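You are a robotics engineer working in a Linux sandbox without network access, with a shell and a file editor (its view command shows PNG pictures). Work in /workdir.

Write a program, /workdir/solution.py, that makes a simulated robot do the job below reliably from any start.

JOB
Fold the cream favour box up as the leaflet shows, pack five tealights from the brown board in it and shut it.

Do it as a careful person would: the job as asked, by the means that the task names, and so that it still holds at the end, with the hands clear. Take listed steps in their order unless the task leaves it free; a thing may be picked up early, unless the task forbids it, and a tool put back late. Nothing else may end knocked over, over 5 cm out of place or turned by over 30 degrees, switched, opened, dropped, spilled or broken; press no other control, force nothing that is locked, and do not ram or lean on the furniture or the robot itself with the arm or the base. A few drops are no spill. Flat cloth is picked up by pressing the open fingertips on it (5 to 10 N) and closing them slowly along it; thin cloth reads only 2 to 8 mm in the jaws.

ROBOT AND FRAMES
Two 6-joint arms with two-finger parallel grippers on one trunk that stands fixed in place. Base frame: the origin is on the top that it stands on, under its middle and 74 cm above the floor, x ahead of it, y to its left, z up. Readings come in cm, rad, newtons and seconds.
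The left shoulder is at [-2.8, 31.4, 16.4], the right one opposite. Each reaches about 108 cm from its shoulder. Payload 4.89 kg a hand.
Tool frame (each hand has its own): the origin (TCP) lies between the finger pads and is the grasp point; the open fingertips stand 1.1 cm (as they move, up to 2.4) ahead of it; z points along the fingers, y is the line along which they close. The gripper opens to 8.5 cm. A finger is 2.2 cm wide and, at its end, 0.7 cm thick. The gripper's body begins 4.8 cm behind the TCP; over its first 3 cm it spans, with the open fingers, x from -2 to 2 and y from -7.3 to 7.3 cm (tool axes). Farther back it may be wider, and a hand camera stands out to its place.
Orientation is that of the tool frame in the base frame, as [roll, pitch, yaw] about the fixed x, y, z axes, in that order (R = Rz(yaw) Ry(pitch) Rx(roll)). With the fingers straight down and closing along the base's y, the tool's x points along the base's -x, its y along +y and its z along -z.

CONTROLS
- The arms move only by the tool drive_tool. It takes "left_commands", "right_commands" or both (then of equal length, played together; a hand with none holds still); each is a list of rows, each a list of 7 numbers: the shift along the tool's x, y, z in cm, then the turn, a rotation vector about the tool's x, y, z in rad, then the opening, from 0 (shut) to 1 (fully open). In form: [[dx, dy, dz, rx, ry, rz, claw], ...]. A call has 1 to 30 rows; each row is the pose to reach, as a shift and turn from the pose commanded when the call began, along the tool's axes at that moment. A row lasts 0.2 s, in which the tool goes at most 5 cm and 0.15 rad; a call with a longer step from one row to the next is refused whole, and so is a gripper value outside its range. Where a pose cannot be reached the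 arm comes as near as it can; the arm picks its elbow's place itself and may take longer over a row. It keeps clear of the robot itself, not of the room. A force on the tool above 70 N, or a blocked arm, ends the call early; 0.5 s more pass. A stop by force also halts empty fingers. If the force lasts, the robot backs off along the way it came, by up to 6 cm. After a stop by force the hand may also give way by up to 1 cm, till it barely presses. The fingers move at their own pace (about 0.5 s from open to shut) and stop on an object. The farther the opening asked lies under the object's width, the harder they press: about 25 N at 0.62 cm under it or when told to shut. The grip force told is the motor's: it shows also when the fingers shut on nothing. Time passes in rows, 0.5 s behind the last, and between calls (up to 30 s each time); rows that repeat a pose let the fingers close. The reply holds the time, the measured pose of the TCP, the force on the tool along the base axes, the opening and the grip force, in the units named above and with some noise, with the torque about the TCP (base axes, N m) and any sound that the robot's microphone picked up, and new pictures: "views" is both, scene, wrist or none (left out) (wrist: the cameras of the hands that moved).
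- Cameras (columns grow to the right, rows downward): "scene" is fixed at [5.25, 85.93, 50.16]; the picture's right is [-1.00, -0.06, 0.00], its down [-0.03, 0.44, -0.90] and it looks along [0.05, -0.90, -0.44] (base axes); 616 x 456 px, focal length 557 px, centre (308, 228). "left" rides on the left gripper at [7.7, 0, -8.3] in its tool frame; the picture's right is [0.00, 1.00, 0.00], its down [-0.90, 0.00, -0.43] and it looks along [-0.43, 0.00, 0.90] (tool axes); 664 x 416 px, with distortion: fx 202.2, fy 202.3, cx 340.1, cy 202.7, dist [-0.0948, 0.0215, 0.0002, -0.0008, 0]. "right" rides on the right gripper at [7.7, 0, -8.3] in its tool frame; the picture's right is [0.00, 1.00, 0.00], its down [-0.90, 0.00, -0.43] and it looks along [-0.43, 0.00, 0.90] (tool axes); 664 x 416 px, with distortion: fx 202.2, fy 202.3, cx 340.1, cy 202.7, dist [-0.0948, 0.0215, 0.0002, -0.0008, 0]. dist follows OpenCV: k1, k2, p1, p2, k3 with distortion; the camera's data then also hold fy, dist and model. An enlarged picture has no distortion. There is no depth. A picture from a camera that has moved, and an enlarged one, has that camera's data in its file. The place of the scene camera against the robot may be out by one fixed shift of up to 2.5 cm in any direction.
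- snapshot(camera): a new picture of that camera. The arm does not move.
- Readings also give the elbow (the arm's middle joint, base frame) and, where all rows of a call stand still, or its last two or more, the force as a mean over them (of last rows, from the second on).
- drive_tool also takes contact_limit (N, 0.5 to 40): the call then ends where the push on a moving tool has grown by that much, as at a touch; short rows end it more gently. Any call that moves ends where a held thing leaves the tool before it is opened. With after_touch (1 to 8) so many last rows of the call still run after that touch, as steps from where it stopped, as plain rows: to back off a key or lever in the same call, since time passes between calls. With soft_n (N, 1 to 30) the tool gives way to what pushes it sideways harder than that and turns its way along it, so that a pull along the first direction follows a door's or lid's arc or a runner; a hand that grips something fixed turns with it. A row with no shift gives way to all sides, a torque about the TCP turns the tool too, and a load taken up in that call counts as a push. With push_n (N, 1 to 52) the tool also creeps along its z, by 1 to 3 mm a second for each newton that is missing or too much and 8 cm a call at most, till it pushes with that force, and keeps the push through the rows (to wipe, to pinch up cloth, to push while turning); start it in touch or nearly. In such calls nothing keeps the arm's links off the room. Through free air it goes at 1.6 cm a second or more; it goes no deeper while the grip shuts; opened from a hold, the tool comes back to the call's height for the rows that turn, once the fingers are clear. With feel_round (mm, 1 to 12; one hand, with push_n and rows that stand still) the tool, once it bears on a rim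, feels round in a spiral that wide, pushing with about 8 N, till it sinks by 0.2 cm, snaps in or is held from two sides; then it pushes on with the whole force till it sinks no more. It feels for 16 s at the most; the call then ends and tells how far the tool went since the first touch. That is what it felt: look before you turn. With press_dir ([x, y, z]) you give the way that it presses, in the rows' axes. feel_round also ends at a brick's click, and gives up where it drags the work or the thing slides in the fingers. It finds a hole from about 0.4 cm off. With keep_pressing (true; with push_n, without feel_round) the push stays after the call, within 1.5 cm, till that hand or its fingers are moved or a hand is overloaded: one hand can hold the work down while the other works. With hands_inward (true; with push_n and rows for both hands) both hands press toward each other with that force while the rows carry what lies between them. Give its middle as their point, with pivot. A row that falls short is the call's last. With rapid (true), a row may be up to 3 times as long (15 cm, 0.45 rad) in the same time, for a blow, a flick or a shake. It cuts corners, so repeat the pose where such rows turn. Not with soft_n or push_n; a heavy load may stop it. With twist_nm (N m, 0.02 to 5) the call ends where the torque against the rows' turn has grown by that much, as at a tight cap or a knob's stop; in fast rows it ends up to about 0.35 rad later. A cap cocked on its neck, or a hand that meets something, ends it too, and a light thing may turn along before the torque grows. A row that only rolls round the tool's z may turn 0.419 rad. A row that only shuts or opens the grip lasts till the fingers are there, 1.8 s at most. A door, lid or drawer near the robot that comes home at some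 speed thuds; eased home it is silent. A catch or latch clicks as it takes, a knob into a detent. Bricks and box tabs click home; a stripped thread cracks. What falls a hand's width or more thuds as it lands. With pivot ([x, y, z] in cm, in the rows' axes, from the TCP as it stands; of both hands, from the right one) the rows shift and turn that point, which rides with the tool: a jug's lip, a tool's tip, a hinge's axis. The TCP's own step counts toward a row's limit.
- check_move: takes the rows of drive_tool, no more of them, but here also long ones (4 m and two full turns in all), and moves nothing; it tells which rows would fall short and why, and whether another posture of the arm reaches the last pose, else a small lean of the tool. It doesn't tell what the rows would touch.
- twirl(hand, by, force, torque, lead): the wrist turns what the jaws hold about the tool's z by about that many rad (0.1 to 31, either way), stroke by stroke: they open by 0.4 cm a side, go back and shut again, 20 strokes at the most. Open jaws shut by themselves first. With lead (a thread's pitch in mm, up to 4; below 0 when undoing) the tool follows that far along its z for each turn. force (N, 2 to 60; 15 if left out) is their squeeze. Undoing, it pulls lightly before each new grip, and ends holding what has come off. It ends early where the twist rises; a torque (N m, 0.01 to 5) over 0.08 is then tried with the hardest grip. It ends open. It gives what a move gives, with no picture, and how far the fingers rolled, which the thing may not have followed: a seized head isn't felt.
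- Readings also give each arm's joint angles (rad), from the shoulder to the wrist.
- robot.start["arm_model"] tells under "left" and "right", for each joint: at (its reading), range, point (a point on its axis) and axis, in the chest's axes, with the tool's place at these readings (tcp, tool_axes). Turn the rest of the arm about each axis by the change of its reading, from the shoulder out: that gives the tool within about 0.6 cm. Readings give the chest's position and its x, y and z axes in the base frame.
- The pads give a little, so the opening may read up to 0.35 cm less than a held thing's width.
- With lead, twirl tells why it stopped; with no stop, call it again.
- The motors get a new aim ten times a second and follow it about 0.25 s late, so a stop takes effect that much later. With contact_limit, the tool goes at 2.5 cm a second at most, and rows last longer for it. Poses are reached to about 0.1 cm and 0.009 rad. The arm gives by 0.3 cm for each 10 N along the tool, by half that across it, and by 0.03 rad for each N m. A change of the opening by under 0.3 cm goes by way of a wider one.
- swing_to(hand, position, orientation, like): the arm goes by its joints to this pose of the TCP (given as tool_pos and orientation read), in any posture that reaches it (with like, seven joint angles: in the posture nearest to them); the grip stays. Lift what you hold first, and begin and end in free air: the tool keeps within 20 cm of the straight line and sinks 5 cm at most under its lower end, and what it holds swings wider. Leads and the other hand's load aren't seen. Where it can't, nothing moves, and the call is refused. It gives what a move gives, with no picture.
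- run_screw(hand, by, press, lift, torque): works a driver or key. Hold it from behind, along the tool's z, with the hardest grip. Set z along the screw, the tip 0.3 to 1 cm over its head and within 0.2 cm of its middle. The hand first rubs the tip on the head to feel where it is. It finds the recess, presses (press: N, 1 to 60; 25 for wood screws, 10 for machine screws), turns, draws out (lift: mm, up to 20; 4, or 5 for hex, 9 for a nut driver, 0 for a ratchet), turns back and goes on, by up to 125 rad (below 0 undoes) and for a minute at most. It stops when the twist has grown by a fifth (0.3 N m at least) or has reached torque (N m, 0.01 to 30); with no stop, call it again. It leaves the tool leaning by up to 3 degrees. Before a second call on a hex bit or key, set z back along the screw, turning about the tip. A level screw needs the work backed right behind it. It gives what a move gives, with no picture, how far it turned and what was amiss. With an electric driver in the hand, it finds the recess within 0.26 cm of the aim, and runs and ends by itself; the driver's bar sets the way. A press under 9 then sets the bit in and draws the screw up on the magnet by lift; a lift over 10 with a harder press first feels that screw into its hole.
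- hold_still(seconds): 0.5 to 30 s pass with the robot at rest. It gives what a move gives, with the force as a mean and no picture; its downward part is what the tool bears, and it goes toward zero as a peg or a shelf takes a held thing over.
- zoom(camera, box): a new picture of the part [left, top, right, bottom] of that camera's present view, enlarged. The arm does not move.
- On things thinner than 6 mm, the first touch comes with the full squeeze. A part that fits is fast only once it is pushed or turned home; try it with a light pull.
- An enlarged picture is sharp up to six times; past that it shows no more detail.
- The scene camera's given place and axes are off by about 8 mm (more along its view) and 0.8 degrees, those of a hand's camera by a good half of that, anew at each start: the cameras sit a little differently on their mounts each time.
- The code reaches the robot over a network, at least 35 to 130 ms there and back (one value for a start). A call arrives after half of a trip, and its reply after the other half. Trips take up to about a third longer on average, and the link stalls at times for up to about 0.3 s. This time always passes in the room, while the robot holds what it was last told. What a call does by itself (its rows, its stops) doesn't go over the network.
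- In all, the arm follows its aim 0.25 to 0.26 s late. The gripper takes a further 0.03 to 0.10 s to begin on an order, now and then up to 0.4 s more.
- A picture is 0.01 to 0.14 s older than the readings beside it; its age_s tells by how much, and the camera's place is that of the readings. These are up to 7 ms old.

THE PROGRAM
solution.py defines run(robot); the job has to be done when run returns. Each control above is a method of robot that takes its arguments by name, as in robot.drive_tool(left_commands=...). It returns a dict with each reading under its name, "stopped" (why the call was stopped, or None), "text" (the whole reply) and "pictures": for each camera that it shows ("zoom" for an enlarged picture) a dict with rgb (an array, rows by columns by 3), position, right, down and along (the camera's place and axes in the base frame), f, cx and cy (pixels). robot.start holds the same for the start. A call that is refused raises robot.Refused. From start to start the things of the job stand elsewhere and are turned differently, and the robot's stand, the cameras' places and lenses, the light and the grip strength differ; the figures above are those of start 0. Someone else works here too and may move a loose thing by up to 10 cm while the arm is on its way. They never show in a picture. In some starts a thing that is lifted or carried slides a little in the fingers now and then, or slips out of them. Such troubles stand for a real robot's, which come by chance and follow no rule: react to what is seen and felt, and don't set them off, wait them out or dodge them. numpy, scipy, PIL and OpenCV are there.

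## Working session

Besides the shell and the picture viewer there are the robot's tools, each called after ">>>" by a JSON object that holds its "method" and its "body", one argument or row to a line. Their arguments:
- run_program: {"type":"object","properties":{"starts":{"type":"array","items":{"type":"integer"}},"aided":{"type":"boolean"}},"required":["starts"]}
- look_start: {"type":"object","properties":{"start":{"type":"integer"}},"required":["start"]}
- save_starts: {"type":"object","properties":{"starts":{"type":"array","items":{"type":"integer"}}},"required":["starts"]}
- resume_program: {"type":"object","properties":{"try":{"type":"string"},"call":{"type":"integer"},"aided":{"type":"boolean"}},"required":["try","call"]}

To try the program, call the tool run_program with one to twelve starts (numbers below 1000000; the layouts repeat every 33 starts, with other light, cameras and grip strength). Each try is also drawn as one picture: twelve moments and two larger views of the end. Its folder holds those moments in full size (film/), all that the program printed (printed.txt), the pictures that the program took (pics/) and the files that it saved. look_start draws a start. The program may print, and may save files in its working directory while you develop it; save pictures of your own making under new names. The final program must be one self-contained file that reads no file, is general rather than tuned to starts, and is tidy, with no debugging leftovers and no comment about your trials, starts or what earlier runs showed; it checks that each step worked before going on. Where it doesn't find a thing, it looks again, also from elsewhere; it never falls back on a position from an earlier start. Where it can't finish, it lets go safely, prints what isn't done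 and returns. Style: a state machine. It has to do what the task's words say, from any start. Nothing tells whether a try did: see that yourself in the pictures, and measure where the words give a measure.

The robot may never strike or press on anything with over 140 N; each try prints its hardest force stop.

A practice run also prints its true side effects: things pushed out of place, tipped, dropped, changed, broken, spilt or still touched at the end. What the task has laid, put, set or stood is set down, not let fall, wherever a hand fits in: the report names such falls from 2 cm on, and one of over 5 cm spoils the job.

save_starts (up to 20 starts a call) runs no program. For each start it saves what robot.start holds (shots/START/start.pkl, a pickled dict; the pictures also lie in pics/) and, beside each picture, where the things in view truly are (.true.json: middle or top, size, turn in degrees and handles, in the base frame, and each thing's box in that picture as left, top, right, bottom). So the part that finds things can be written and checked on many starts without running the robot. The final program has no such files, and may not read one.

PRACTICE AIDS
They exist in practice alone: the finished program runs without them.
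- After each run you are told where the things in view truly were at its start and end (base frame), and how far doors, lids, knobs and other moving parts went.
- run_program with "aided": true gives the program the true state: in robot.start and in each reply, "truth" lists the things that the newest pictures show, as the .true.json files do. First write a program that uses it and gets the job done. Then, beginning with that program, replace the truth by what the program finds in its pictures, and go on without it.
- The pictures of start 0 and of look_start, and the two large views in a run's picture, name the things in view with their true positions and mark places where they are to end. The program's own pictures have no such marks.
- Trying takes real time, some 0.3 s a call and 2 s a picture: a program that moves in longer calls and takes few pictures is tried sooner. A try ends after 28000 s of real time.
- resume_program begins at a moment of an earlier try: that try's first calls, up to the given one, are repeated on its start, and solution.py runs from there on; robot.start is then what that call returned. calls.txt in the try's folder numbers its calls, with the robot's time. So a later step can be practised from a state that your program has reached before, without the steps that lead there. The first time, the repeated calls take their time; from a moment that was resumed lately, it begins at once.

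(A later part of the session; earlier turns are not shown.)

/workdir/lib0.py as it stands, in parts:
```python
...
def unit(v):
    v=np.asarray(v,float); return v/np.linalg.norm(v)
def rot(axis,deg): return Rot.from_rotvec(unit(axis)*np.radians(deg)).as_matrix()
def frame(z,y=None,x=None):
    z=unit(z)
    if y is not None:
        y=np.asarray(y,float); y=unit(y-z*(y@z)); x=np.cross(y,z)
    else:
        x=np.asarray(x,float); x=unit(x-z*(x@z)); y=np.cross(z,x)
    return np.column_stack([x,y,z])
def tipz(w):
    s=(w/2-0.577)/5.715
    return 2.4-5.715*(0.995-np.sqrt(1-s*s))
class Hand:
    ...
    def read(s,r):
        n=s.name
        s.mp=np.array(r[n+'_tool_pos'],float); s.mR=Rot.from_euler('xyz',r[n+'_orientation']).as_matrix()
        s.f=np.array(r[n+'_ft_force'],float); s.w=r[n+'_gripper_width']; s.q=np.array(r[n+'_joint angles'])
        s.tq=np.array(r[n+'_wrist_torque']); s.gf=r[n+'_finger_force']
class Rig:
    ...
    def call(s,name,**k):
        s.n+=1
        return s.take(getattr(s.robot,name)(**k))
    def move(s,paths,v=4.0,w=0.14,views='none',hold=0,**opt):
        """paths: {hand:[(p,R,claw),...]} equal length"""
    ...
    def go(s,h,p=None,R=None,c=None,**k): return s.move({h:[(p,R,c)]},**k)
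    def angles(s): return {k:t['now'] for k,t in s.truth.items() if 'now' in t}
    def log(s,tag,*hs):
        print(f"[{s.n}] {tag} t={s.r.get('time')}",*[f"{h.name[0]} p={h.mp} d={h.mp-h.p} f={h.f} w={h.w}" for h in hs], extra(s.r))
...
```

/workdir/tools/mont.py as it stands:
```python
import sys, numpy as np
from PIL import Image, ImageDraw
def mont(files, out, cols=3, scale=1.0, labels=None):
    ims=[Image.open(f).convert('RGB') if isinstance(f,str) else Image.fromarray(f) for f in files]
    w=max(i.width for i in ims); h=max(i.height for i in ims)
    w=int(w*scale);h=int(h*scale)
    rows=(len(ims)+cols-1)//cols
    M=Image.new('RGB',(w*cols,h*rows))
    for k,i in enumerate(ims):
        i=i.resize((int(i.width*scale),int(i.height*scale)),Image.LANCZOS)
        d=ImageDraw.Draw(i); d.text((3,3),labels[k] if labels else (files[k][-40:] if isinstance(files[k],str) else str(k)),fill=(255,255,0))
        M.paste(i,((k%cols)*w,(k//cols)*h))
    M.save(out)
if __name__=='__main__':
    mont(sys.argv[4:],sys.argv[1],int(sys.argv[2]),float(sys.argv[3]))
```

>>> {"method": "run_program", "body": {
  "starts": [1],
  "aided": true
}}

```text
start 1: the program ran to its end; ended at 51 s after 21 calls; force stops 0; side effects: none; picture: runs/006_start1/film.png
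truly, at the start (base frame, cm): cream favour box middle [18.1, 16.4, 0.2], turned 149.0 degrees; tealight middle [8.1, -24.6, 1.9], turned -115.0 degrees; cream favour box inside top [18.0, 16.3, 0.3], turned 149.0 degrees; tealight middle [24.0, -26.8, 1.9], turned -64.0 degrees; tealight middle [16.7, -21.2, 1.9], turned -98.0 degrees; tealight middle [9.3, -15.7, 1.9], turned -132.0 degrees; tealight middle [25.2, -17.9, 1.9], turned -81.0 degrees; box leaflet middle [47.1, 3.3, 13.3], turned -95.0 degrees; cream favour box left side middle [27.8, 10.5, 0.2], turned to -0.0 degrees (shut 90.0, open 0.0); cream favour box left front ear middle [32.6, 18.4, 0.2], turned to -0.0 degrees (shut 90.0, open 0.0); cream favour box left back ear middle [22.9, 2.7, 0.2], turned to 0.0 degrees (shut 90.0, open 0.0); cream favour box left lid wing middle [17.2, -4.6, 0.2], turned to 0.0 degrees (shut 90.0, open 0.0); cream favour box front wall middle [23.0, 24.4, 0.2], turned to -0.0 degrees (shut 90.0, open 0.0); cream favour box wall top middle [24.5, 26.9, 0.2], turned to -0.0 degrees (shut 90.0, open 0.0)
truly, at the end (base frame, cm): cream favour box middle [17.8, 16.6, 0.2], turned 149.0 degrees; tealight middle [8.1, -24.6, 1.9], turned -115.0 degrees; cream favour box inside top [17.7, 16.5, 0.3], turned 149.0 degrees; tealight middle [24.0, -26.8, 1.9], turned -64.0 degrees; tealight middle [16.7, -21.2, 1.9], turned -98.0 degrees; tealight middle [9.3, -15.7, 1.9], turned -132.0 degrees; tealight middle [25.2, -17.9, 1.9], turned -81.0 degrees; cream favour box left side middle [27.5, 10.8, 0.2], turned to -0.1 degrees (shut 90.0, open 0.0); cream favour box left front ear middle [32.3, 18.7, 0.2], turned to 0.1 degrees (shut 90.0, open 0.0); cream favour box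 left back ear middle [22.7, 2.8, 0.2], turned to 0.1 degrees (shut 90.0, open 0.0); cream favour box right side middle [8.1, 22.5, 0.2], turned to 0.0 degrees (shut 90.0, open 0.0); box leaflet middle [47.1, 3.3, 13.3], turned -95.0 degrees; cream favour box back wall middle [13.0, 8.6, 0.2], turned to -0.0 degrees (shut 90.0, open 0.0); cream favour box front wall middle [22.6, 24.6, 0.2], turned to 0.0 degrees (shut 90.0, open 0.0); cream favour box right back ear middle [3.4, 14.5, 0.2], turned to 0.0 degrees (shut 90.0, open 0.0); cream favour box right front ear middle [12.9, 30.4, 0.2], turned to 0.0 degrees (shut 90.0, open 0.0)
truly, parts that move: cream favour box left side turns from 90 (shut) to 0 (open) degrees: -0 at the start, -0.1 to -0 on the way, -0.1 at the end; cream favour box left front ear turns from 90 (shut) to 0 (open) degrees: -0 at the start, -0 to 0.1 on the way, 0.1 at the end; cream favour box left back ear turns from 90 (shut) to 0 (open) degrees: 0 at the start, 0 to 0.1 on the way, 0.1 at the end; cream favour box left lid wing turns from 90 (shut) to 0 (open) degrees: 0 at the start, 0 to 0 on the way, -0 at the end; cream favour box front wall turns from 90 (shut) to 0 (open) degrees: -0 at the start, -0 to -0 on the way, 0 at the end; cream favour box wall top turns from 90 (shut) to 0 (open) degrees: -0 at the start, -0 to -0 on the way, -0 at the end; cream favour box right side turns from 90 (shut) to 0 (open) degrees: -0 at the start, -0 to -0 on the way, 0 at the end; cream favour box back wall turns from 90 (shut) to 0 (open) degrees: -0 at the start, -0 to -0 on the way, -0 at the end
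[[-0.78  0.52  0.36]
 [ 0.47  0.86 -0.22]
 [-0.42  0.   -0.91]] [[-0.52 -0.86 -0.  ]
 [-0.86  0.52 -0.  ]
 [ 0.    0.   -1.  ]]
  short left [14.66 18.47  4.18] [14.13 18.74 14.08] left hand out of reach, approached as far as the arm can: row 15 (row 15: the arm would meet the robot's body; short by 3.1 cm and 0.0 rad)
  short right [ 30.96 -16.33  25.  ] [ 31.02 -16.28  28.27] left hand out of reach, approached as far as the arm can: row 15 (row 15: the arm would meet the robot's body; short by 3.1 cm and 0.0 rad)
  short left [14.13 18.74 11.08] [14.13 18.73 13.99] left hand out of reach, approached as far as the arm can: row 2 (row 2: the arm would meet the robot's body; short by 0.5 cm and 0.0 rad)
[4] hold t=6.7 l p=[14.12 18.73 13.99] d=[-0.01  0.    0.3 ] f=[ 0.3 -0.1  0.3] w=0.0 left hand out of reach, approached as far as the arm can: row 2 (row 2: the arm would meet the robot's body; short by 0.3 cm and 0.0 rad)
  stopped: stopped in row 6 (right hand): the force on the tool changed by as muc
[6] table t=11.2 r p=[31.38  8.36  2.39] d=[0. 0. 0.] f=[ 0.5 -0.9  1.2] w=0.0 
  stopped: stopped in row 18 (right hand): the force on the tool changed by as mu
[8] edge t=16.3 r p=[30.22  9.07  2.54] d=[0. 0. 0.] f=[-0.4  0.4  0.7] w=0.0 l p=[14.12 18.73 13.98] d=[-0.01  0.    0.29] f=[ 0.1 -0.4  0.5] w=0.0 
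edge at [-13.46   0.04   0.14]
[9] arc 0 t=17.5 r p=[30.27  9.17  2.54] d=[0.1  0.02 0.  ] f=[ 0.9 -0.2  1.3] w=0.0 
-0.1
[10] arc 8 t=18.9 r p=[30.1   9.15  3.11] d=[-0.02 -0.03 -0.09] f=[-0.6  0.7 -0.5] w=0.0 
-0.1
[11] arc 20 t=20.4 r p=[29.88  9.3   4.03] d=[-0.02 -0.01 -0.11] f=[-0.3  0.6  0.1] w=0.0 
-0.1
[12] arc 35 t=22.2 r p=[29.41  9.61  5.09] d=[ 0.02 -0.01 -0.12] f=[-0.7  0.3 -0.9] w=0.0 
-0.1
[13] arc 60 t=24.0 r p=[27.76 10.61  5.75] d=[ 0.01  0.01 -0.08] f=[ 0.1 -0.3 -0.5] w=0.0 
-0.1
[14] arc 90 t=25.6 r p=[26.19 11.64  6.21] d=[ 0.07  0.06 -0.13] f=[-0.5  0.1  0.6] w=0.0 
-0.1
  released -0.1
[16] arc 110 t=31.2 r p=[25.11 12.35  5.92] d=[ 0.1   0.1  -0.19] f=[ 0.1 -0.2  0.1] w=0.0 
-0.1
  released -0.1
[18] arc 130 t=37.5 r p=[24.04 12.88  5.32] d=[ 0.01  0.04 -0.13] f=[ 0.2  0.4 -0.8] w=0.0 
-0.1
  released -0.1
later {'left side': -0.1, 'left front ear': 0.1, 'left back ear': 0.1, 'left lid wing': -0.0, 'front wall': 0.0, 'wall top': -0.0, 'right side': 0.0, 'back wall': -0.0, 'right back ear': 0.0, 'right front ear': 0.0, 'inner wall': -0.0}
```

```bash
cd /workdir; cat > e2.py <<'E'
def run(robot):
    g=Rig(robot); L,Rt=g.L,g.Rt
    b=g.truth['box']; c=np.array([*b['centre'][:2],0]); B=rot(Z,b['yaw'])
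    W=lambda x,y,z=0: c+B@np.array([x,y,z])
    ex,ey=B[:,0],B[:,1]
    g.move({L:[(L.p+[0,0,10],None,0)],Rt:[(Rt.p+[0,0,10],None,0)]})
    RL=frame(-Z,x=ex)
    RR=frame(-Z,y=ex)
    g.move({L:[(W(2,4,25),RL,0),(W(2,4,2)-RL[:,2]*2.4,RL,0)],Rt:[(W(-15,0,35)+[0,-25,0],RR,0),(W(-15,0,25)+[0,-25,0],RR,0)]})
    g.go(L,L.p-3*Z,v=0.3,contact_limit=3)
    g.go(L,L.p-0.3*Z,hold=2); g.log('hold',L)
    def fp(x,z,lean=0):
        R=rot(ey,-lean)@RR
        return (W(x,0,z)-R@[0,0.7,2.4],R,None)
    g.move({Rt:[fp(-15,15),fp(-15,1)]})
    g.go(Rt,Rt.p-2*Z,v=0.3,contact_limit=3); g.log('table',Rt)
    g.go(Rt,Rt.p+0.02*Z+0.0*ex,hold=1)
    g.go(Rt,Rt.p+2*ex,v=0.1,contact_limit=2); g.log('edge',Rt,L); 
    q=B.T@(Rt.p-c); print('edge at',q+[0.7,0,-2.4])
    x0=q[0]+0.7; z0=0.03; Lr=-8.66-x0
    def arc(th,r): 
        t=np.radians(th); return fp(-8.66-r*np.cos(t),z0+r*np.sin(t),np.clip((th-30)*0.5,0,45))
    for th in (0,8,20,35):
        g.move({Rt:[arc(th,Lr-0.08-0.002*th)]},v=0.4,hold=2,views='scene' if th>10 else 'none'); g.log(f'arc {th}',Rt); print(g.angles().get('left side'))
    for th in (60,90,110,130):
        g.move({Rt:[arc(t,Lr-1) for t in np.arange(th-20,th+1,10)]},v=0.7,hold=2,views='scene'); g.log(f'arc {th}',Rt); print(g.angles().get('left side'))
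        if th>=90:
            p=Rt.p.copy()
            g.move({Rt:[arc(t,Lr-1) for t in np.arange(th-10,29,-10)]},v=1,hold=2,views='scene'); print('  released',g.angles().get('left side'))
    g.call('hold_still',seconds=10); g.call('snapshot',camera='scene'); print('later',g.angles())
E
cat lib0.py e2.py > solution.py
```

```text
(no output)
```

>>> {"method": "run_program", "body": {
  "starts": [1],
  "aided": true
}}

```text
start 1: the program ran to its end; ended at 50 s after 21 calls; force stops 0; side effects: favour is still touched; picture: runs/007_start1/film.png
truly, at the start (base frame, cm): cream favour box middle [18.1, 16.4, 0.2], turned 149.0 degrees; tealight middle [8.1, -24.6, 1.9], turned -115.0 degrees; cream favour box inside top [18.0, 16.3, 0.3], turned 149.0 degrees; tealight middle [24.0, -26.8, 1.9], turned -64.0 degrees; tealight middle [16.7, -21.2, 1.9], turned -98.0 degrees; tealight middle [9.3, -15.7, 1.9], turned -132.0 degrees; tealight middle [25.2, -17.9, 1.9], turned -81.0 degrees; box leaflet middle [47.1, 3.3, 13.3], turned -95.0 degrees; cream favour box left side middle [27.8, 10.5, 0.2], turned to -0.0 degrees (shut 90.0, open 0.0); cream favour box left front ear middle [32.6, 18.4, 0.2], turned to -0.0 degrees (shut 90.0, open 0.0); cream favour box left back ear middle [22.9, 2.7, 0.2], turned to 0.0 degrees (shut 90.0, open 0.0); cream favour box left lid wing middle [17.2, -4.6, 0.2], turned to 0.0 degrees (shut 90.0, open 0.0); cream favour box front wall middle [23.0, 24.4, 0.2], turned to -0.0 degrees (shut 90.0, open 0.0); cream favour box wall top middle [24.5, 26.9, 0.2], turned to -0.0 degrees (shut 90.0, open 0.0)
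truly, at the end (base frame, cm): cream favour box middle [17.9, 16.5, 0.2], turned 149.0 degrees; tealight middle [8.1, -24.6, 1.9], turned -115.0 degrees; cream favour box inside top [17.8, 16.4, 0.3], turned 149.0 degrees; tealight middle [24.0, -26.8, 1.9], turned -64.0 degrees; tealight middle [16.7, -21.2, 1.9], turned -98.0 degrees; tealight middle [9.3, -15.7, 1.9], turned -132.0 degrees; tealight middle [25.2, -17.9, 1.9], turned -81.0 degrees; cream favour box left side middle [27.6, 10.6, 0.2], turned to -0.0 degrees (shut 90.0, open 0.0); cream favour box back wall middle [13.1, 8.5, 0.2], turned to 0.0 degrees (shut 90.0, open 0.0); cream favour box left front ear middle [32.4, 18.6, 0.2], turned to 0.0 degrees (shut 90.0, open 0.0); cream favour box left back ear middle [22.8, 2.7, 0.2], turned to 0.0 degrees (shut 90.0, open 0.0); cream favour box right side middle [8.2, 22.4, 0.2], turned to 0.0 degrees (shut 90.0, open 0.0); cream favour box right back ear middle [3.4, 14.5, 0.2], turned to 0.0 degrees (shut 90.0, open 0.0); cream favour box front wall middle [22.7, 24.5, 0.2], turned to -0.0 degrees (shut 90.0, open 0.0); cream favour box lid middle [8.5, 1.0, 0.2], turned to -0.0 degrees (shut 90.0, open 0.0); cream favour box right front ear middle [13.0, 30.3, 0.2], turned to -0.0 degrees (shut 90.0, open 0.0)
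truly, parts that move: cream favour box left side turns from 90 (shut) to 0 (open) degrees: -0 at the start, -0 to -0 on the way, -0 at the end; cream favour box left front ear turns from 90 (shut) to 0 (open) degrees: -0 at the start, -0 to -0 on the way, 0 at the end; cream favour box left back ear turns from 90 (shut) to 0 (open) degrees: 0 at the start, 0 to 0 on the way, 0 at the end; cream favour box left lid wing turns from 90 (shut) to 0 (open) degrees: 0 at the start, 0 to 0 on the way, 0 at the end; cream favour box front wall turns from 90 (shut) to 0 (open) degrees: -0 at the start, -0 to -0 on the way, -0 at the end; cream favour box wall top turns from 90 (shut) to 0 (open) degrees: -0 at the start, -0 to -0 on the way, -0 at the end; cream favour box back wall turns from 90 (shut) to 0 (open) degrees: -0 at the start, -0 to -0 on the way, 0 at the end; cream favour box right side turns from 90 (shut) to 0 (open) degrees: -0 at the start, -0 to -0 on the way, 0 at the end
  stopped: stopped in row 8 (left hand): the force on the tool changed by as much
[4] hold t=8.3 l p=[14.3  13.97  2.66] d=[-0.03  0.    0.28] f=[0.9 2.1 8.9] w=0.0 
  stopped: stopped in row 5 (right hand): the force on the tool changed by as muc
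[6] table t=12.7 r p=[31.63  8.4   2.4 ] d=[0. 0. 0.] f=[-0.2  0.1  0.9] w=0.0 
  stopped: stopped in row 17 (right hand): the force on the tool changed by as mu
[8] edge t=17.7 r p=[30.47  9.12  2.44] d=[0. 0. 0.] f=[ 0.8 -0.4  0.4] w=0.0 l p=[14.3  13.96  2.68] d=[-0.03 -0.01  0.3 ] f=[0.2 0.2 0.5] w=0.0 
edge at [-13.65  -0.13   0.04]
[9] arc 0 t=18.8 r p=[30.37  9.05  2.56] d=[0.04 0.   0.13] f=[ 0.1  0.  -0.3] w=0.0 
-0.0
[10] arc 8 t=20.2 r p=[30.23  9.06  3.12] d=[-0.05 -0.02  0.01] f=[ 0.3 -0.4 -0.1] w=0.0 
-0.0
[11] arc 20 t=21.8 r p=[29.97  9.18  4.09] d=[-0.08 -0.04 -0.01] f=[-0.7 -0.6  0.5] w=0.0 
-0.0
[12] arc 35 t=23.3 r p=[29.63  9.44  5.14] d=[ 0.02 -0.04 -0.03] f=[ 0.   0.  -0.3] w=0.0 
-0.0
[13] arc 60 t=25.1 r p=[28.33 10.26  5.66] d=[-0.02  0.02  0.04] f=[0.1 0.2 0.1] w=0.0 
-0.0
[14] arc 90 t=26.7 r p=[27.04 11.06  5.73] d=[-0.03  0.05 -0.02] f=[-0.3  0.3 -0.3] w=0.0 
-0.0
  released -0.0
[16] arc 110 t=31.1 r p=[26.19 11.6   5.19] d=[0.06 0.03 0.02] f=[-0.4  0.3  0.4] w=0.0 
-0.0
  released -0.0
[18] arc 130 t=36.5 r p=[25.19 12.07  4.28] d=[-0.01 -0.06 -0.01] f=[0.2 0.6 0.2] w=0.0 
-0.0
  released 0.0
later {'left side': -0.0, 'left front ear': 0.0, 'left back ear': 0.0, 'left lid wing': 0.0, 'front wall': -0.0, 'wall top': -0.0, 'back wall': 0.0, 'right side': 0.0, 'right back ear': 0.0, 'lid': -0.0, 'right front ear': -0.0, 'right lid wing': 0.0}
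```

```bash
cd /workdir; python3 - <<'E'
s=open('e2.py').read()
s=s.replace("g.go(L,L.p-0.3*Z,hold=2); g.log('hold',L)","g.go(L,hold=3,push_n=15,keep_pressing=True); g.log('hold',L)")
s=s.replace("g.go(Rt,Rt.p+0.02*Z+0.0*ex,hold=1)\n","")
s=s.replace("        g.go(Rt,Rt.p+2*ex","    g.go(Rt,Rt.p+2*ex")
s=s.replace("Lr-0.08-0.002*th","Lr-0.15-0.002*th").replace("g.log(f'arc {th}',Rt); print(g.angles().get('left side'))\n    for","g.log(f'arc {th}',Rt,L); print(g.angles().get('left side'))\n    for")
open('e2.py','w').write(s)
E
cat lib0.py e2.py > solution.py; python3 -m py_compile solution.py
```

```text
(no output)
```

>>> {"method": "run_program", "body": {
  "starts": [1],
  "aided": true
}}

```text
start 1: the program ran to its end; ended at 50 s after 20 calls; force stops 0; side effects: favour is still touched; picture: runs/008_start1/film.png
truly, at the start (base frame, cm): cream favour box middle [18.1, 16.4, 0.2], turned 149.0 degrees; tealight middle [8.1, -24.6, 1.9], turned -115.0 degrees; cream favour box inside top [18.0, 16.3, 0.3], turned 149.0 degrees; tealight middle [24.0, -26.8, 1.9], turned -64.0 degrees; tealight middle [16.7, -21.2, 1.9], turned -98.0 degrees; tealight middle [9.3, -15.7, 1.9], turned -132.0 degrees; tealight middle [25.2, -17.9, 1.9], turned -81.0 degrees; box leaflet middle [47.1, 3.3, 13.3], turned -95.0 degrees; cream favour box left side middle [27.8, 10.5, 0.2], turned to -0.0 degrees (shut 90.0, open 0.0); cream favour box left front ear middle [32.6, 18.4, 0.2], turned to -0.0 degrees (shut 90.0, open 0.0); cream favour box left back ear middle [22.9, 2.7, 0.2], turned to 0.0 degrees (shut 90.0, open 0.0); cream favour box left lid wing middle [17.2, -4.6, 0.2], turned to 0.0 degrees (shut 90.0, open 0.0); cream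 favour box front wall middle [23.0, 24.4, 0.2], turned to -0.0 degrees (shut 90.0, open 0.0); cream favour box wall top middle [24.5, 26.9, 0.2], turned to -0.0 degrees (shut 90.0, open 0.0)
truly, at the end (base frame, cm): cream favour box middle [18.1, 16.4, 0.2], turned 149.0 degrees; tealight middle [8.1, -24.6, 1.9], turned -115.0 degrees; cream favour box inside top [18.1, 16.2, 0.3], turned 149.0 degrees; tealight middle [24.0, -26.8, 1.9], turned -64.0 degrees; tealight middle [16.7, -21.2, 1.9], turned -98.0 degrees; tealight middle [9.3, -15.7, 1.9], turned -132.0 degrees; tealight middle [25.2, -17.9, 1.9], turned -81.0 degrees; cream favour box left side middle [27.8, 10.5, 0.2], turned to 0.2 degrees (shut 90.0, open 0.0); cream favour box back wall middle [13.3, 8.4, 0.2], turned to 0.1 degrees (shut 90.0, open 0.0); cream favour box left front ear middle [32.6, 18.4, 0.2], turned to -0.0 degrees (shut 90.0, open 0.0); cream favour box left back ear middle [23.0, 2.6, 0.2], turned to 0.1 degrees (shut 90.0, open 0.0); cream favour box right side middle [8.5, 22.3, 0.2], turned to 0.1 degrees (shut 90.0, open 0.0); cream favour box right back ear middle [3.7, 14.4, 0.2], turned to 0.1 degrees (shut 90.0, open 0.0); cream favour box front wall middle [23.0, 24.3, 0.2], turned to -0.0 degrees (shut 90.0, open 0.0); cream favour box lid middle [8.7, 0.9, 0.2], turned to -0.0 degrees (shut 90.0, open 0.0); cream favour box right front ear middle [13.3, 30.2, 0.2], turned to -0.0 degrees (shut 90.0, open 0.0)
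truly, parts that move: cream favour box left side turns from 90 (shut) to 0 (open) degrees: -0 at the start, -0 to 7 on the way, 0.2 at the end; cream favour box left front ear turns from 90 (shut) to 0 (open) degrees: -0 at the start, -0 to -0 on the way, -0 at the end; cream favour box left back ear turns from 90 (shut) to 0 (open) degrees: 0 at the start, 0 to 0.1 on the way, 0.1 at the end; cream favour box left lid wing turns from 90 (shut) to 0 (open) degrees: 0 at the start, 0 to 0 on the way, 0 at the end; cream favour box front wall turns from 90 (shut) to 0 (open) degrees: -0 at the start, -0 to -0 on the way, -0 at the end; cream favour box wall top turns from 90 (shut) to 0 (open) degrees: -0 at the start, -0 to -0 on the way, -0 at the end; cream favour box back wall turns from 90 (shut) to 0 (open) degrees: -0 at the start, -0 to 0.1 on the way, 0.1 at the end; cream favour box right side turns from 90 (shut) to 0 (open) degrees: -0 at the start, -0 to 0.1 on the way, 0.1 at the end
  stopped: stopped in row 7 (left hand): the force on the tool changed by as much
[4] hold t=8.5 l p=[14.24 13.98  2.65] d=[0. 0. 0.] f=[-3.   3.2 12.6] w=0.0 
  stopped: stopped in row 6 (right hand): the force on the tool changed by as muc
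[6] table t=13.2 r p=[31.78  8.48  2.39] d=[0. 0. 0.] f=[0.4 0.3 0.1] w=0.0 
  stopped: stopped in row 14 (right hand): the force on the tool changed by as mu
[7] edge t=16.6 r p=[30.69  9.1   2.39] d=[0. 0. 0.] f=[ 1.2 -0.3  0.4] w=0.0 l p=[14.26 13.97  2.65] d=[ 0.02 -0.01  0.  ] f=[-2.9  3.4 13.5] w=0.0 
edge at [-13.85  -0.23  -0.01]
[8] arc 0 t=17.8 r p=[30.55  8.95  2.55] d=[ 0.11 -0.03  0.12] f=[2.4 0.3 0.2] w=0.0 l p=[14.26 13.96  2.64] d=[ 0.02 -0.02 -0.01] f=[-3.4  4.4 16. ] w=0.0 
1.3
[9] arc 8 t=19.1 r p=[30.51  8.98  3.07] d=[ 0.12 -0.04 -0.06] f=[ 2.  -1.2 -0.9] w=0.0 l p=[14.26 13.96  2.64] d=[ 0.02 -0.02 -0.01] f=[-2.8  3.3 16.5] w=0.0 
7.0
[10] arc 20 t=20.7 r p=[30.08  9.12  4.16] d=[-0.07 -0.04  0.02] f=[-0.2 -0.1 -0.4] w=0.0 l p=[14.26 13.96  2.64] d=[ 0.02 -0.02 -0.01] f=[-3.1  4.3 16.5] w=0.0 
0.2
[11] arc 35 t=22.6 r p=[29.77  9.31  5.23] d=[ 0.07 -0.12 -0.02] f=[-0.1 -0.2  0.8] w=0.0 l p=[14.26 13.95  2.64] d=[ 0.02 -0.03 -0.01] f=[-2.5  3.1 16.8] w=0.0 
0.2
[12] arc 60 t=24.4 r p=[28.36 10.11  5.8 ] d=[-0.07 -0.08  0.  ] f=[0.2 0.7 0.2] w=0.0 
0.2
[13] arc 90 t=26.0 r p=[27.13 10.91  5.98] d=[ 0.06 -0.1   0.03] f=[ 1.  -0.2 -0.5] w=0.0 
0.2
  released 0.2
[15] arc 110 t=30.5 r p=[26.04 11.59  5.32] d=[-0.04 -0.02 -0.04] f=[-0.2  0.1  0.6] w=0.0 
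0.2
  released 0.2
[17] arc 130 t=36.1 r p=[25.2  12.13  4.37] d=[ 0.11 -0.07 -0.07] f=[ 0.1 -0.6  0.9] w=0.0 
0.2
  released 0.2
later {'left side': 0.2, 'left front ear': -0.0, 'left back ear': 0.1, 'left lid wing': 0.0, 'front wall': -0.0, 'wall top': -0.0, 'back wall': 0.1, 'right side': 0.1, 'right back ear': 0.1, 'lid': -0.0, 'right front ear': -0.0, 'right lid wing': 0.0}
```

```bash
cd /workdir; cat > e3.py <<'E'
def run(robot):
    g=Rig(robot); L,Rt=g.L,g.Rt
    c=np.array([18.1,16.4,0]); B=rot(Z,149)
    W=lambda x,y,z=0: c+B@np.array([x,y,z])
    ex,ey=B[:,0],B[:,1]
    RR=frame(-Z,y=ex)
    def fp(x,z,lean=0):
        R=rot(ey,-lean)@RR
        return (W(x,0,z)-R@[0,0.7,2.4],R,None)
    Lr=5.2; z0=0
    def arc(th,r): 
        t=np.radians(th); return fp(-8.66-r*np.cos(t),z0+r*np.sin(t),np.clip((th-30)*0.5,0,45))
    g.move({Rt:[arc(t,Lr) for t in (0,0,0,3,6,10,15,20,25,30,35,40)]},v=0.6,push_n=4,press_dir=list(Rt.R.T@ex),views='scene'); g.log('lift',Rt,L); print(g.angles().get('left side'),B.T@(Rt.p-c))
    for th in (60,90,110,130):
        g.move({Rt:[arc(t,Lr-1) for t in np.arange(th-20,th+1,10)]},v=0.7,hold=2,views='scene'); g.log(f'arc {th}',Rt); print(g.angles().get('left side'))
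        if th>=90:
            p=Rt.p.copy()
            g.move({Rt:[arc(t,Lr-1) for t in np.arange(th-10,29,-10)]},v=1,hold=2,views='scene'); print('  released',g.angles().get('left side'))
    g.call('hold_still',seconds=10); g.call('snapshot',camera='scene'); print('later',g.angles().get('left side'))
E
cat lib0.py e3.py > solution.py; python3 -m py_compile solution.py
```

```text
(no output)
```

>>> {"method": "resume_program", "body": {
  "try": "runs/008_start1",
  "call": 7,
  "aided": true
}}

```text
start 1: the program ran to its end; ended at 47 s after 10 calls; force stops 0; side effects: favour is still touched; picture: runs/009_start1/film.png
truly, at the start (base frame, cm): cream favour box middle [18.1, 16.4, 0.2], turned 149.0 degrees; tealight middle [8.1, -24.6, 1.9], turned -115.0 degrees; cream favour box inside top [18.0, 16.3, 0.3], turned 149.0 degrees; tealight middle [24.0, -26.8, 1.9], turned -64.0 degrees; tealight middle [16.7, -21.2, 1.9], turned -98.0 degrees; tealight middle [9.3, -15.7, 1.9], turned -132.0 degrees; tealight middle [25.2, -17.9, 1.9], turned -81.0 degrees; box leaflet middle [47.1, 3.3, 13.3], turned -95.0 degrees; cream favour box left side middle [27.8, 10.5, 0.2], turned to -0.0 degrees (shut 90.0, open 0.0); cream favour box left front ear middle [32.6, 18.4, 0.2], turned to -0.0 degrees (shut 90.0, open 0.0); cream favour box left back ear middle [22.9, 2.7, 0.2], turned to 0.0 degrees (shut 90.0, open 0.0); cream favour box left lid wing middle [17.2, -4.6, 0.2], turned to 0.0 degrees (shut 90.0, open 0.0); cream favour box front wall middle [23.0, 24.4, 0.2], turned to -0.0 degrees (shut 90.0, open 0.0); cream favour box wall top middle [24.5, 26.9, 0.2], turned to -0.0 degrees (shut 90.0, open 0.0)
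truly, at the end (base frame, cm): cream favour box middle [18.1, 16.4, 0.2], turned 149.0 degrees; tealight middle [8.1, -24.6, 1.9], turned -115.0 degrees; cream favour box inside top [18.0, 16.2, 0.3], turned 149.0 degrees; tealight middle [24.0, -26.8, 1.9], turned -64.0 degrees; tealight middle [16.7, -21.2, 1.9], turned -98.0 degrees; tealight middle [9.3, -15.7, 1.9], turned -132.0 degrees; tealight middle [25.2, -17.9, 1.9], turned -81.0 degrees; cream favour box left side middle [27.8, 10.5, 0.2], turned to 0.3 degrees (shut 90.0, open 0.0); cream favour box back wall middle [13.3, 8.4, 0.2], turned to 0.1 degrees (shut 90.0, open 0.0); cream favour box left front ear middle [32.6, 18.4, 0.2], turned to -0.0 degrees (shut 90.0, open 0.0); cream favour box left back ear middle [23.0, 2.6, 0.2], turned to 0.1 degrees (shut 90.0, open 0.0); cream favour box right side middle [8.5, 22.3, 0.2], turned to 0.1 degrees (shut 90.0, open 0.0); cream favour box right back ear middle [3.7, 14.4, 0.2], turned to 0.1 degrees (shut 90.0, open 0.0); cream favour box front wall middle [23.0, 24.4, 0.2], turned to -0.0 degrees (shut 90.0, open 0.0); cream favour box lid middle [8.7, 0.9, 0.2], turned to -0.0 degrees (shut 90.0, open 0.0); cream favour box right front ear middle [13.3, 30.2, 0.2], turned to -0.0 degrees (shut 90.0, open 0.0)
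truly, parts that move: cream favour box left side turns from 90 (shut) to 0 (open) degrees: -0 at the start, -0 to 0.3 on the way, 0.3 at the end; cream favour box left front ear turns from 90 (shut) to 0 (open) degrees: -0 at the start, -0 to -0 on the way, -0 at the end; cream favour box left back ear turns from 90 (shut) to 0 (open) degrees: 0 at the start, 0 to 0.1 on the way, 0.1 at the end; cream favour box left lid wing turns from 90 (shut) to 0 (open) degrees: 0 at the start, 0 to 0 on the way, 0 at the end; cream favour box front wall turns from 90 (shut) to 0 (open) degrees: -0 at the start, -0 to -0 on the way, -0 at the end; cream favour box wall top turns from 90 (shut) to 0 (open) degrees: -0 at the start, -0 to -0 on the way, -0 at the end; cream favour box back wall turns from 90 (shut) to 0 (open) degrees: -0 at the start, -0 to 0.1 on the way, 0.1 at the end; cream favour box right side turns from 90 (shut) to 0 (open) degrees: -0 at the start, -0 to 0.1 on the way, 0.1 at the end
[1] lift t=19.5 r p=[29.2   9.79  5.67] d=[0. 0. 0.] f=[-0.9  0.5 -0.6] w=0.0 l p=[14.28 13.96  2.64] d=[ 0.   -0.01  0.  ] f=[-2.8  3.8 16.1] w=0.0 
0.3 [-12.92  -0.05   5.67]
[2] arc 60 t=21.1 r p=[28.41 10.1   5.82] d=[-0.03 -0.09  0.05] f=[-0.3  0.3  1.1] w=0.0 
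0.3
[3] arc 90 t=22.7 r p=[27.05 10.96  6.03] d=[-0.02 -0.05  0.1 ] f=[ 0.2 -0.4 -0.7] w=0.0 
0.3
  released 0.3
[5] arc 110 t=27.3 r p=[26.08 11.59  5.38] d=[ 0.01 -0.02  0.04] f=[ 0.1 -0.4  0.5] w=0.0 
0.3
  released 0.3
[7] arc 130 t=33.0 r p=[25.02 12.22  4.5 ] d=[-0.07  0.02  0.08] f=[-0.5  0.3 -0.4] w=0.0 
0.3
  released 0.3
later 0.3
```

```bash
cd /workdir; cat > e3.py <<'E'
def run(robot):
    g=Rig(robot); L,Rt=g.L,g.Rt
    c=np.array([18.1,16.4,0]); B=rot(Z,149)
    W=lambda x,y,z=0: c+B@np.array([x,y,z])
    ex,ey=B[:,0],B[:,1]
    RR=frame(-Z,y=ex)
    def fp(x,z,lean=0):
        R=rot(ey,-lean)@RR
        return (W(x,0,z)-R@[0,0.7,2.4],R,None)
    def arc(th,r,lean,z0): 
        t=np.radians(th); return fp(-8.66-r*np.cos(t),z0+r*np.sin(t),lean)
    for d,lean in ((0.3,0),(0.15,0),(0.15,6),(0.15,-10)):
        z0=max(0,1.4*np.sin(np.radians(lean)))
        g.move({Rt:[fp(-15,1,lean),fp(-15,z0+0.4,lean)]})
        g.go(Rt,Rt.p-2*Z,v=0.2,contact_limit=2)
        g.go(Rt,Rt.p+2*ex,v=0.1,contact_limit=3)
        q=B.T@(Rt.p+Rt.R@[0,0.7,2.4]-c); print('variant',d,lean,'edge at',q,Rt.f)
        Lr=-8.66-q[0]
        g.move({Rt:[arc(t,Lr-d,lean,q[2]) for t in (0,0,0,2,5,10,15,20)]},v=0.6,hold=2,views='both'); g.log('lift',Rt); print(g.angles().get('left side'),B.T@(Rt.mp+Rt.R@[0,0.7,2.4]-c))
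        g.move({Rt:[fp(-15,2,lean)]},views='scene'); print('  rel',g.angles().get('left side'))
E
cat lib0.py e3.py > solution.py; python3 -m py_compile solution.py
```

```text
(no output)
```

>>> {"method": "resume_program", "body": {
  "try": "runs/008_start1",
  "call": 7,
  "aided": true
}}

```text
start 1: the program ran to its end; ended at 49 s after 20 calls; force stops 0; side effects: favour is still touched; picture: runs/010_start1/film.png
truly, at the start (base frame, cm): cream favour box middle [18.1, 16.4, 0.2], turned 149.0 degrees; tealight middle [8.1, -24.6, 1.9], turned -115.0 degrees; cream favour box inside top [18.0, 16.3, 0.3], turned 149.0 degrees; tealight middle [24.0, -26.8, 1.9], turned -64.0 degrees; tealight middle [16.7, -21.2, 1.9], turned -98.0 degrees; tealight middle [9.3, -15.7, 1.9], turned -132.0 degrees; tealight middle [25.2, -17.9, 1.9], turned -81.0 degrees; box leaflet middle [47.1, 3.3, 13.3], turned -95.0 degrees; cream favour box left side middle [27.8, 10.5, 0.2], turned to -0.0 degrees (shut 90.0, open 0.0); cream favour box left front ear middle [32.6, 18.4, 0.2], turned to -0.0 degrees (shut 90.0, open 0.0); cream favour box left back ear middle [22.9, 2.7, 0.2], turned to 0.0 degrees (shut 90.0, open 0.0); cream favour box left lid wing middle [17.2, -4.6, 0.2], turned to 0.0 degrees (shut 90.0, open 0.0); cream favour box front wall middle [23.0, 24.4, 0.2], turned to -0.0 degrees (shut 90.0, open 0.0); cream favour box wall top middle [24.5, 26.9, 0.2], turned to -0.0 degrees (shut 90.0, open 0.0)
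truly, at the end (base frame, cm): cream favour box middle [18.1, 16.4, 0.2], turned 149.0 degrees; tealight middle [8.1, -24.6, 1.9], turned -115.0 degrees; cream favour box inside top [18.0, 16.2, 0.3], turned 149.0 degrees; tealight middle [24.0, -26.8, 1.9], turned -64.0 degrees; tealight middle [16.7, -21.2, 1.9], turned -98.0 degrees; tealight middle [9.3, -15.7, 1.9], turned -132.0 degrees; tealight middle [25.2, -17.9, 1.9], turned -81.0 degrees; cream favour box left side middle [27.8, 10.5, 0.2], turned to 2.1 degrees (shut 90.0, open 0.0); cream favour box back wall middle [13.3, 8.4, 0.2], turned to 0.1 degrees (shut 90.0, open 0.0); cream favour box right side middle [8.5, 22.3, 0.2], turned to 0.1 degrees (shut 90.0, open 0.0); cream favour box left front ear middle [32.6, 18.4, 0.2], turned to -0.0 degrees (shut 90.0, open 0.0); cream favour box left back ear middle [22.9, 2.6, 0.2], turned to 0.1 degrees (shut 90.0, open 0.0); cream favour box right back ear middle [3.7, 14.4, 0.2], turned to 0.1 degrees (shut 90.0, open 0.0); cream favour box front wall middle [23.0, 24.3, 0.2], turned to -0.0 degrees (shut 90.0, open 0.0); cream favour box lid middle [8.7, 0.9, 0.2], turned to -0.1 degrees (shut 90.0, open 0.0); box leaflet middle [47.1, 3.3, 13.3], turned -95.0 degrees
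truly, parts that move: cream favour box left side turns from 90 (shut) to 0 (open) degrees: -0 at the start, -0 to 17.6 on the way, 2.1 at the end; cream favour box left front ear turns from 90 (shut) to 0 (open) degrees: -0 at the start, -0 to -0 on the way, -0 at the end; cream favour box left back ear turns from 90 (shut) to 0 (open) degrees: 0 at the start, 0 to 0.1 on the way, 0.1 at the end; cream favour box left lid wing turns from 90 (shut) to 0 (open) degrees: 0 at the start, 0 to 0 on the way, 0 at the end; cream favour box front wall turns from 90 (shut) to 0 (open) degrees: -0 at the start, -0 to -0 on the way, -0 at the end; cream favour box wall top turns from 90 (shut) to 0 (open) degrees: -0 at the start, -0 to -0 on the way, -0 at the end; cream favour box back wall turns from 90 (shut) to 0 (open) degrees: 0.1 at the start, 0.1 to 0.1 on the way, 0.1 at the end; cream favour box right side turns from 90 (shut) to 0 (open) degrees: 0.1 at the start, 0.1 to 0.1 on the way, 0.1 at the end
  stopped: stopped in row 4 (right hand): the force on the tool changed by as muc
  stopped: stopped in row 15 (right hand): the force on the tool changed by as mu
variant 0.3 0 edge at [-13.83   0.01  -0.01] [ 0.3  0.1 -0.6]
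[4] lift t=25.1 r p=[30.23  9.07  3.96] d=[ 0.19 -0.15 -0.1 ] f=[ 7.3 -1.2 -1. ] w=0.0 
17.6 [-13.47   0.04   1.56]
  rel 2.2
  stopped: stopped in row 4 (right hand): the force on the tool changed by as muc
  stopped: stopped in row 3 (right hand): the force on the tool changed by as muc
variant 0.15 0 edge at [-14.92  -0.    -0.01] [-0.4  0.6  0.9]
[9] lift t=32.0 r p=[31.09  8.49  4.35] d=[ 0.05 -0.13 -0.13] f=[ 1.1 -0.9 -0.2] w=0.0 
2.2 [-14.51   0.09   1.95]
  rel 2.2
  stopped: stopped in row 4 (right hand): the force on the tool changed by as muc
  stopped: stopped in row 3 (right hand): the force on the tool changed by as muc
variant 0.15 6 edge at [-14.94  -0.02   0.12] [ 0.2  1.  -0.1]
[14] lift t=39.0 r p=[31.41  8.5   4.38] d=[ 0.14  0.02 -0.15] f=[-0.9 -0.5 -0.1] w=0.0 
2.2 [-14.53  -0.08   2.07]
  rel 2.2
  stopped: stopped in row 4 (right hand): the force on the tool changed by as muc
  stopped: stopped in row 11 (right hand): the force on the tool changed by as mu
variant 0.15 -10 edge at [-14.23   0.    -0.04] [0.7 0.1 0.1]
[19] lift t=47.8 r p=[30.04  9.08  4.23] d=[-0.08 -0.1  -0.07] f=[-1.  -0.2  0. ] w=0.0 
2.1 [-13.73   0.12   1.74]
  rel 2.1
```

```bash
cd /workdir; cat > e4.py <<'E'
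def run(robot):
    g=Rig(robot); L,Rt=g.L,g.Rt
    b=g.truth['box']; c=np.array([*b['centre'][:2],0]); B=rot(Z,b['yaw'])
    W=lambda x,y,z=0: c+B@np.array([x,y,z])
    ex,ey=B[:,0],B[:,1]
    g.move({L:[(L.p+[0,0,10],None,1),([25,35,30],frame(rot([1,0,0],-25)@-Z,x=[0,1,0]),1)],Rt:[(Rt.p+[0,0,10],None,1),(W(-10,0,35)+[0,-15,0],frame(-Z,y=ex),1)]})
    def AB(A,Bp):
        # A: outer finger pad tip corner; Bp: inner finger outer tip corner (x,z) from crease
        a=W(-8.66+A[0],0,A[1]); bb=W(-8.66+Bp[0],0,Bp[1]); w=min(8.5,np.linalg.norm(bb-a)-0.65)
        y=unit(bb-a); R=frame(np.cross(np.cross(y,-Z),y),y=y)
        return (a-R@[0,-w/2,tipz(w)],R,w/8.5)
    def ang():
        return g.angles().get('left side'), g.truth['box']['centre'],g.truth['box']['yaw']
    p0=AB((-5.8,0.08),(3.35,0.3))
    g.move({Rt:[(p0[0]+15*Z,p0[1],1),(p0[0]+0.8*Z,p0[1],1)]})
    g.go(Rt,Rt.p-2*Z,v=0.2,contact_limit=3); g.log('touch',Rt); print(Rt.p-p0[0])
    path=[((-5.8,0.08),(3.35,0.0))]*2+[((-5.2,0.08),(3.2,0.0)),((-5.2,0.08),(2.8,0.0)),((-5.2,0.08),(2.8,0.0))]
    for th in np.arange(5,51,5):
        t=np.radians(th); path.append(((-5.2*np.cos(t),0.08+5.2*np.sin(t)),(2.8-th/50*1.5,0.0)))
    P=[AB((a[0],a[1]),(b_[0],0.3)) for a,b_ in path]
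    P=[(p-0.3*Z,R,w) for p,R,w in P]
    print([round(w*8.5,2) for p,R,w in P])
    g.move({Rt:P[:5]},v=0.6,hold=2,views='both'); g.log('pre',Rt); print(ang(),Rt.gf,Rt.tq)
    g.move({Rt:P[5:]},v=0.7,hold=2,views='both'); g.log('lift',Rt); print(ang(),Rt.gf,Rt.tq)
    g.call('zoom',camera='left',box=[200,100,480,300])
    g.go(Rt,Rt.p+0.5*Z,None,1,hold=3,views='scene'); print('rel',ang())
E
cat lib0.py e4.py > solution.py; python3 -m py_compile solution.py
```

```text
(no output)
```

>>> {"method": "run_program", "body": {
  "starts": [1],
  "aided": true
}}

```text
start 1: the program ran to its end; ended at 13 s after 7 calls; force stops 0; side effects: none; picture: runs/011_start1/film.png
truly, at the start (base frame, cm): cream favour box middle [18.1, 16.4, 0.2], turned 149.0 degrees; tealight middle [8.1, -24.6, 1.9], turned -115.0 degrees; cream favour box inside top [18.0, 16.3, 0.3], turned 149.0 degrees; tealight middle [24.0, -26.8, 1.9], turned -64.0 degrees; tealight middle [16.7, -21.2, 1.9], turned -98.0 degrees; tealight middle [9.3, -15.7, 1.9], turned -132.0 degrees; tealight middle [25.2, -17.9, 1.9], turned -81.0 degrees; box leaflet middle [47.1, 3.3, 13.3], turned -95.0 degrees; cream favour box left side middle [27.8, 10.5, 0.2], turned to -0.0 degrees (shut 90.0, open 0.0); cream favour box left front ear middle [32.6, 18.4, 0.2], turned to -0.0 degrees (shut 90.0, open 0.0); cream favour box left back ear middle [22.9, 2.7, 0.2], turned to 0.0 degrees (shut 90.0, open 0.0); cream favour box left lid wing middle [17.2, -4.6, 0.2], turned to 0.0 degrees (shut 90.0, open 0.0); cream favour box front wall middle [23.0, 24.4, 0.2], turned to -0.0 degrees (shut 90.0, open 0.0); cream favour box wall top middle [24.5, 26.9, 0.2], turned to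 -0.0 degrees (shut 90.0, open 0.0)
truly, at the end (base frame, cm): cream favour box middle [18.0, 16.5, 0.2], turned 149.0 degrees; tealight middle [8.1, -24.6, 1.9], turned -115.0 degrees; cream favour box inside top [17.9, 16.4, 0.3], turned 149.0 degrees; tealight middle [24.0, -26.8, 1.9], turned -64.0 degrees; tealight middle [16.7, -21.2, 1.9], turned -98.0 degrees; tealight middle [9.3, -15.7, 1.9], turned -132.0 degrees; tealight middle [25.2, -17.9, 1.9], turned -81.0 degrees; cream favour box left side middle [27.7, 10.7, 0.2], turned to 0.3 degrees (shut 90.0, open 0.0); cream favour box left front ear middle [32.4, 18.6, 0.2], turned to 0.0 degrees (shut 90.0, open 0.0); cream favour box left back ear middle [22.9, 2.8, 0.2], turned to 0.0 degrees (shut 90.0, open 0.0); cream favour box front wall middle [22.8, 24.5, 0.2], turned to 0.0 degrees (shut 90.0, open 0.0); cream favour box back wall middle [13.2, 8.5, 0.2], turned to -0.0 degrees (shut 90.0, open 0.0); cream favour box wall top middle [24.4, 27.1, 0.2], turned to -0.0 degrees (shut 90.0, open 0.0); cream favour box inner wall middle [25.9, 29.6, 0.2], turned to -0.0 degrees (shut 90.0, open 0.0); cream favour box left lid wing middle [17.1, -4.5, 0.2], turned to 0.0 degrees (shut 90.0, open 0.0); cream favour box lid middle [8.6, 1.0, 0.2], turned to 0.0 degrees (shut 90.0, open 0.0)
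truly, parts that move: cream favour box left side turns from 90 (shut) to 0 (open) degrees: -0 at the start, -0 to 0.3 on the way, 0.3 at the end; cream favour box left front ear turns from 90 (shut) to 0 (open) degrees: -0 at the start, -0 to -0 on the way, 0 at the end; cream favour box left back ear turns from 90 (shut) to 0 (open) degrees: 0 at the start, 0 to 0 on the way, 0 at the end; cream favour box left lid wing turns from 90 (shut) to 0 (open) degrees: 0 at the start, 0 to 0 on the way, 0 at the end; cream favour box front wall turns from 90 (shut) to 0 (open) degrees: -0 at the start, -0 to -0 on the way, 0 at the end; cream favour box wall top turns from 90 (shut) to 0 (open) degrees: -0 at the start, -0 to -0 on the way, -0 at the end; cream favour box inner wall turns from 90 (shut) to 0 (open) degrees: -0 at the start, -0 to -0 on the way, -0 at the end; cream favour box right front ear turns from 90 (shut) to 0 (open) degrees: -0 at the start, -0 to -0 on the way, -0 at the end
  stopped: stopped in row 6 (right hand): the force on the tool changed by as muc
[3] touch t=8.3 r p=[26.85 11.12  1.26] d=[0. 0. 0.] f=[0.5 0.8 0.7] w=8.51 
[-0.03 -0.01 -0.01]
[8.5, 8.5, np.float64(7.75), np.float64(7.35), np.float64(7.35), np.float64(7.18), np.float64(7.0), np.float64(6.81), np.float64(6.61), np.float64(6.4), np.float64(6.18), np.float64(5.96), np.float64(5.75), np.float64(5.53), np.float64(5.33)]
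[4] pre t=10.3 r p=[26.85 11.24  1.64] d=[-0.02  0.11  0.24] f=[-1.8  0.2  4.7] w=7.47 
(0.1, [18.1, 16.5, 0.2], 149.0) 4.2 [0.08 0.19 0.01]
  stopped: stopped in row 4 (right hand): the held thing left the tool; the comma
[5] lift t=11.7 r p=[26.75 11.29  2.45] d=[0. 0. 0.] f=[ 0.  -0.4  2.1] w=6.56 
(0.3, [18.0, 16.5, 0.2], 149.0) 0.0 [0.02 0.02 0.  ]
rel (0.3, [18.0, 16.5, 0.2], 149.0)
```

```bash
cd /workdir; ls runs/011_start1/pics/*.png;  python3 tools/mont.py tmp/m1.png 2 1.4 runs/011_start1/pics/00{4_right,5_right,4_scene,6_zoom}.png
```

```text
runs/011_start1/pics/000_left.png
runs/011_start1/pics/000_right.png
runs/011_start1/pics/000_scene.png
runs/011_start1/pics/005_right.png
runs/011_start1/pics/005_scene.png
runs/011_start1/pics/006_right.png
runs/011_start1/pics/006_scene.png
runs/011_start1/pics/007_zoom.png
runs/011_start1/pics/008_scene.pngTraceback (most recent call last):
  File "/workdir/tools/mont.py", line 15, in <module>
    mont(sys.argv[4:],sys.argv[1],int(sys.argv[2]),float(sys.argv[3]))
    ~~~~^^^^^^^^^^^^^^^^^^^^^^^^^^^^^^^^^^^^^^^^^^^^^^^^^^^^^^^^^^^^^^
  File "/workdir/tools/mont.py", line 4, in mont
    ims=[Image.open(f).convert('RGB') if isinstance(f,str) else Image.fromarray(f) for f in files]
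         ~~~~~~~~~~^^^
    fp = builtins.open(filename, "rb")
FileNotFoundError: [Errno 2] No such file or directory: 'runs/011_start1/pics/004_right.png'
```

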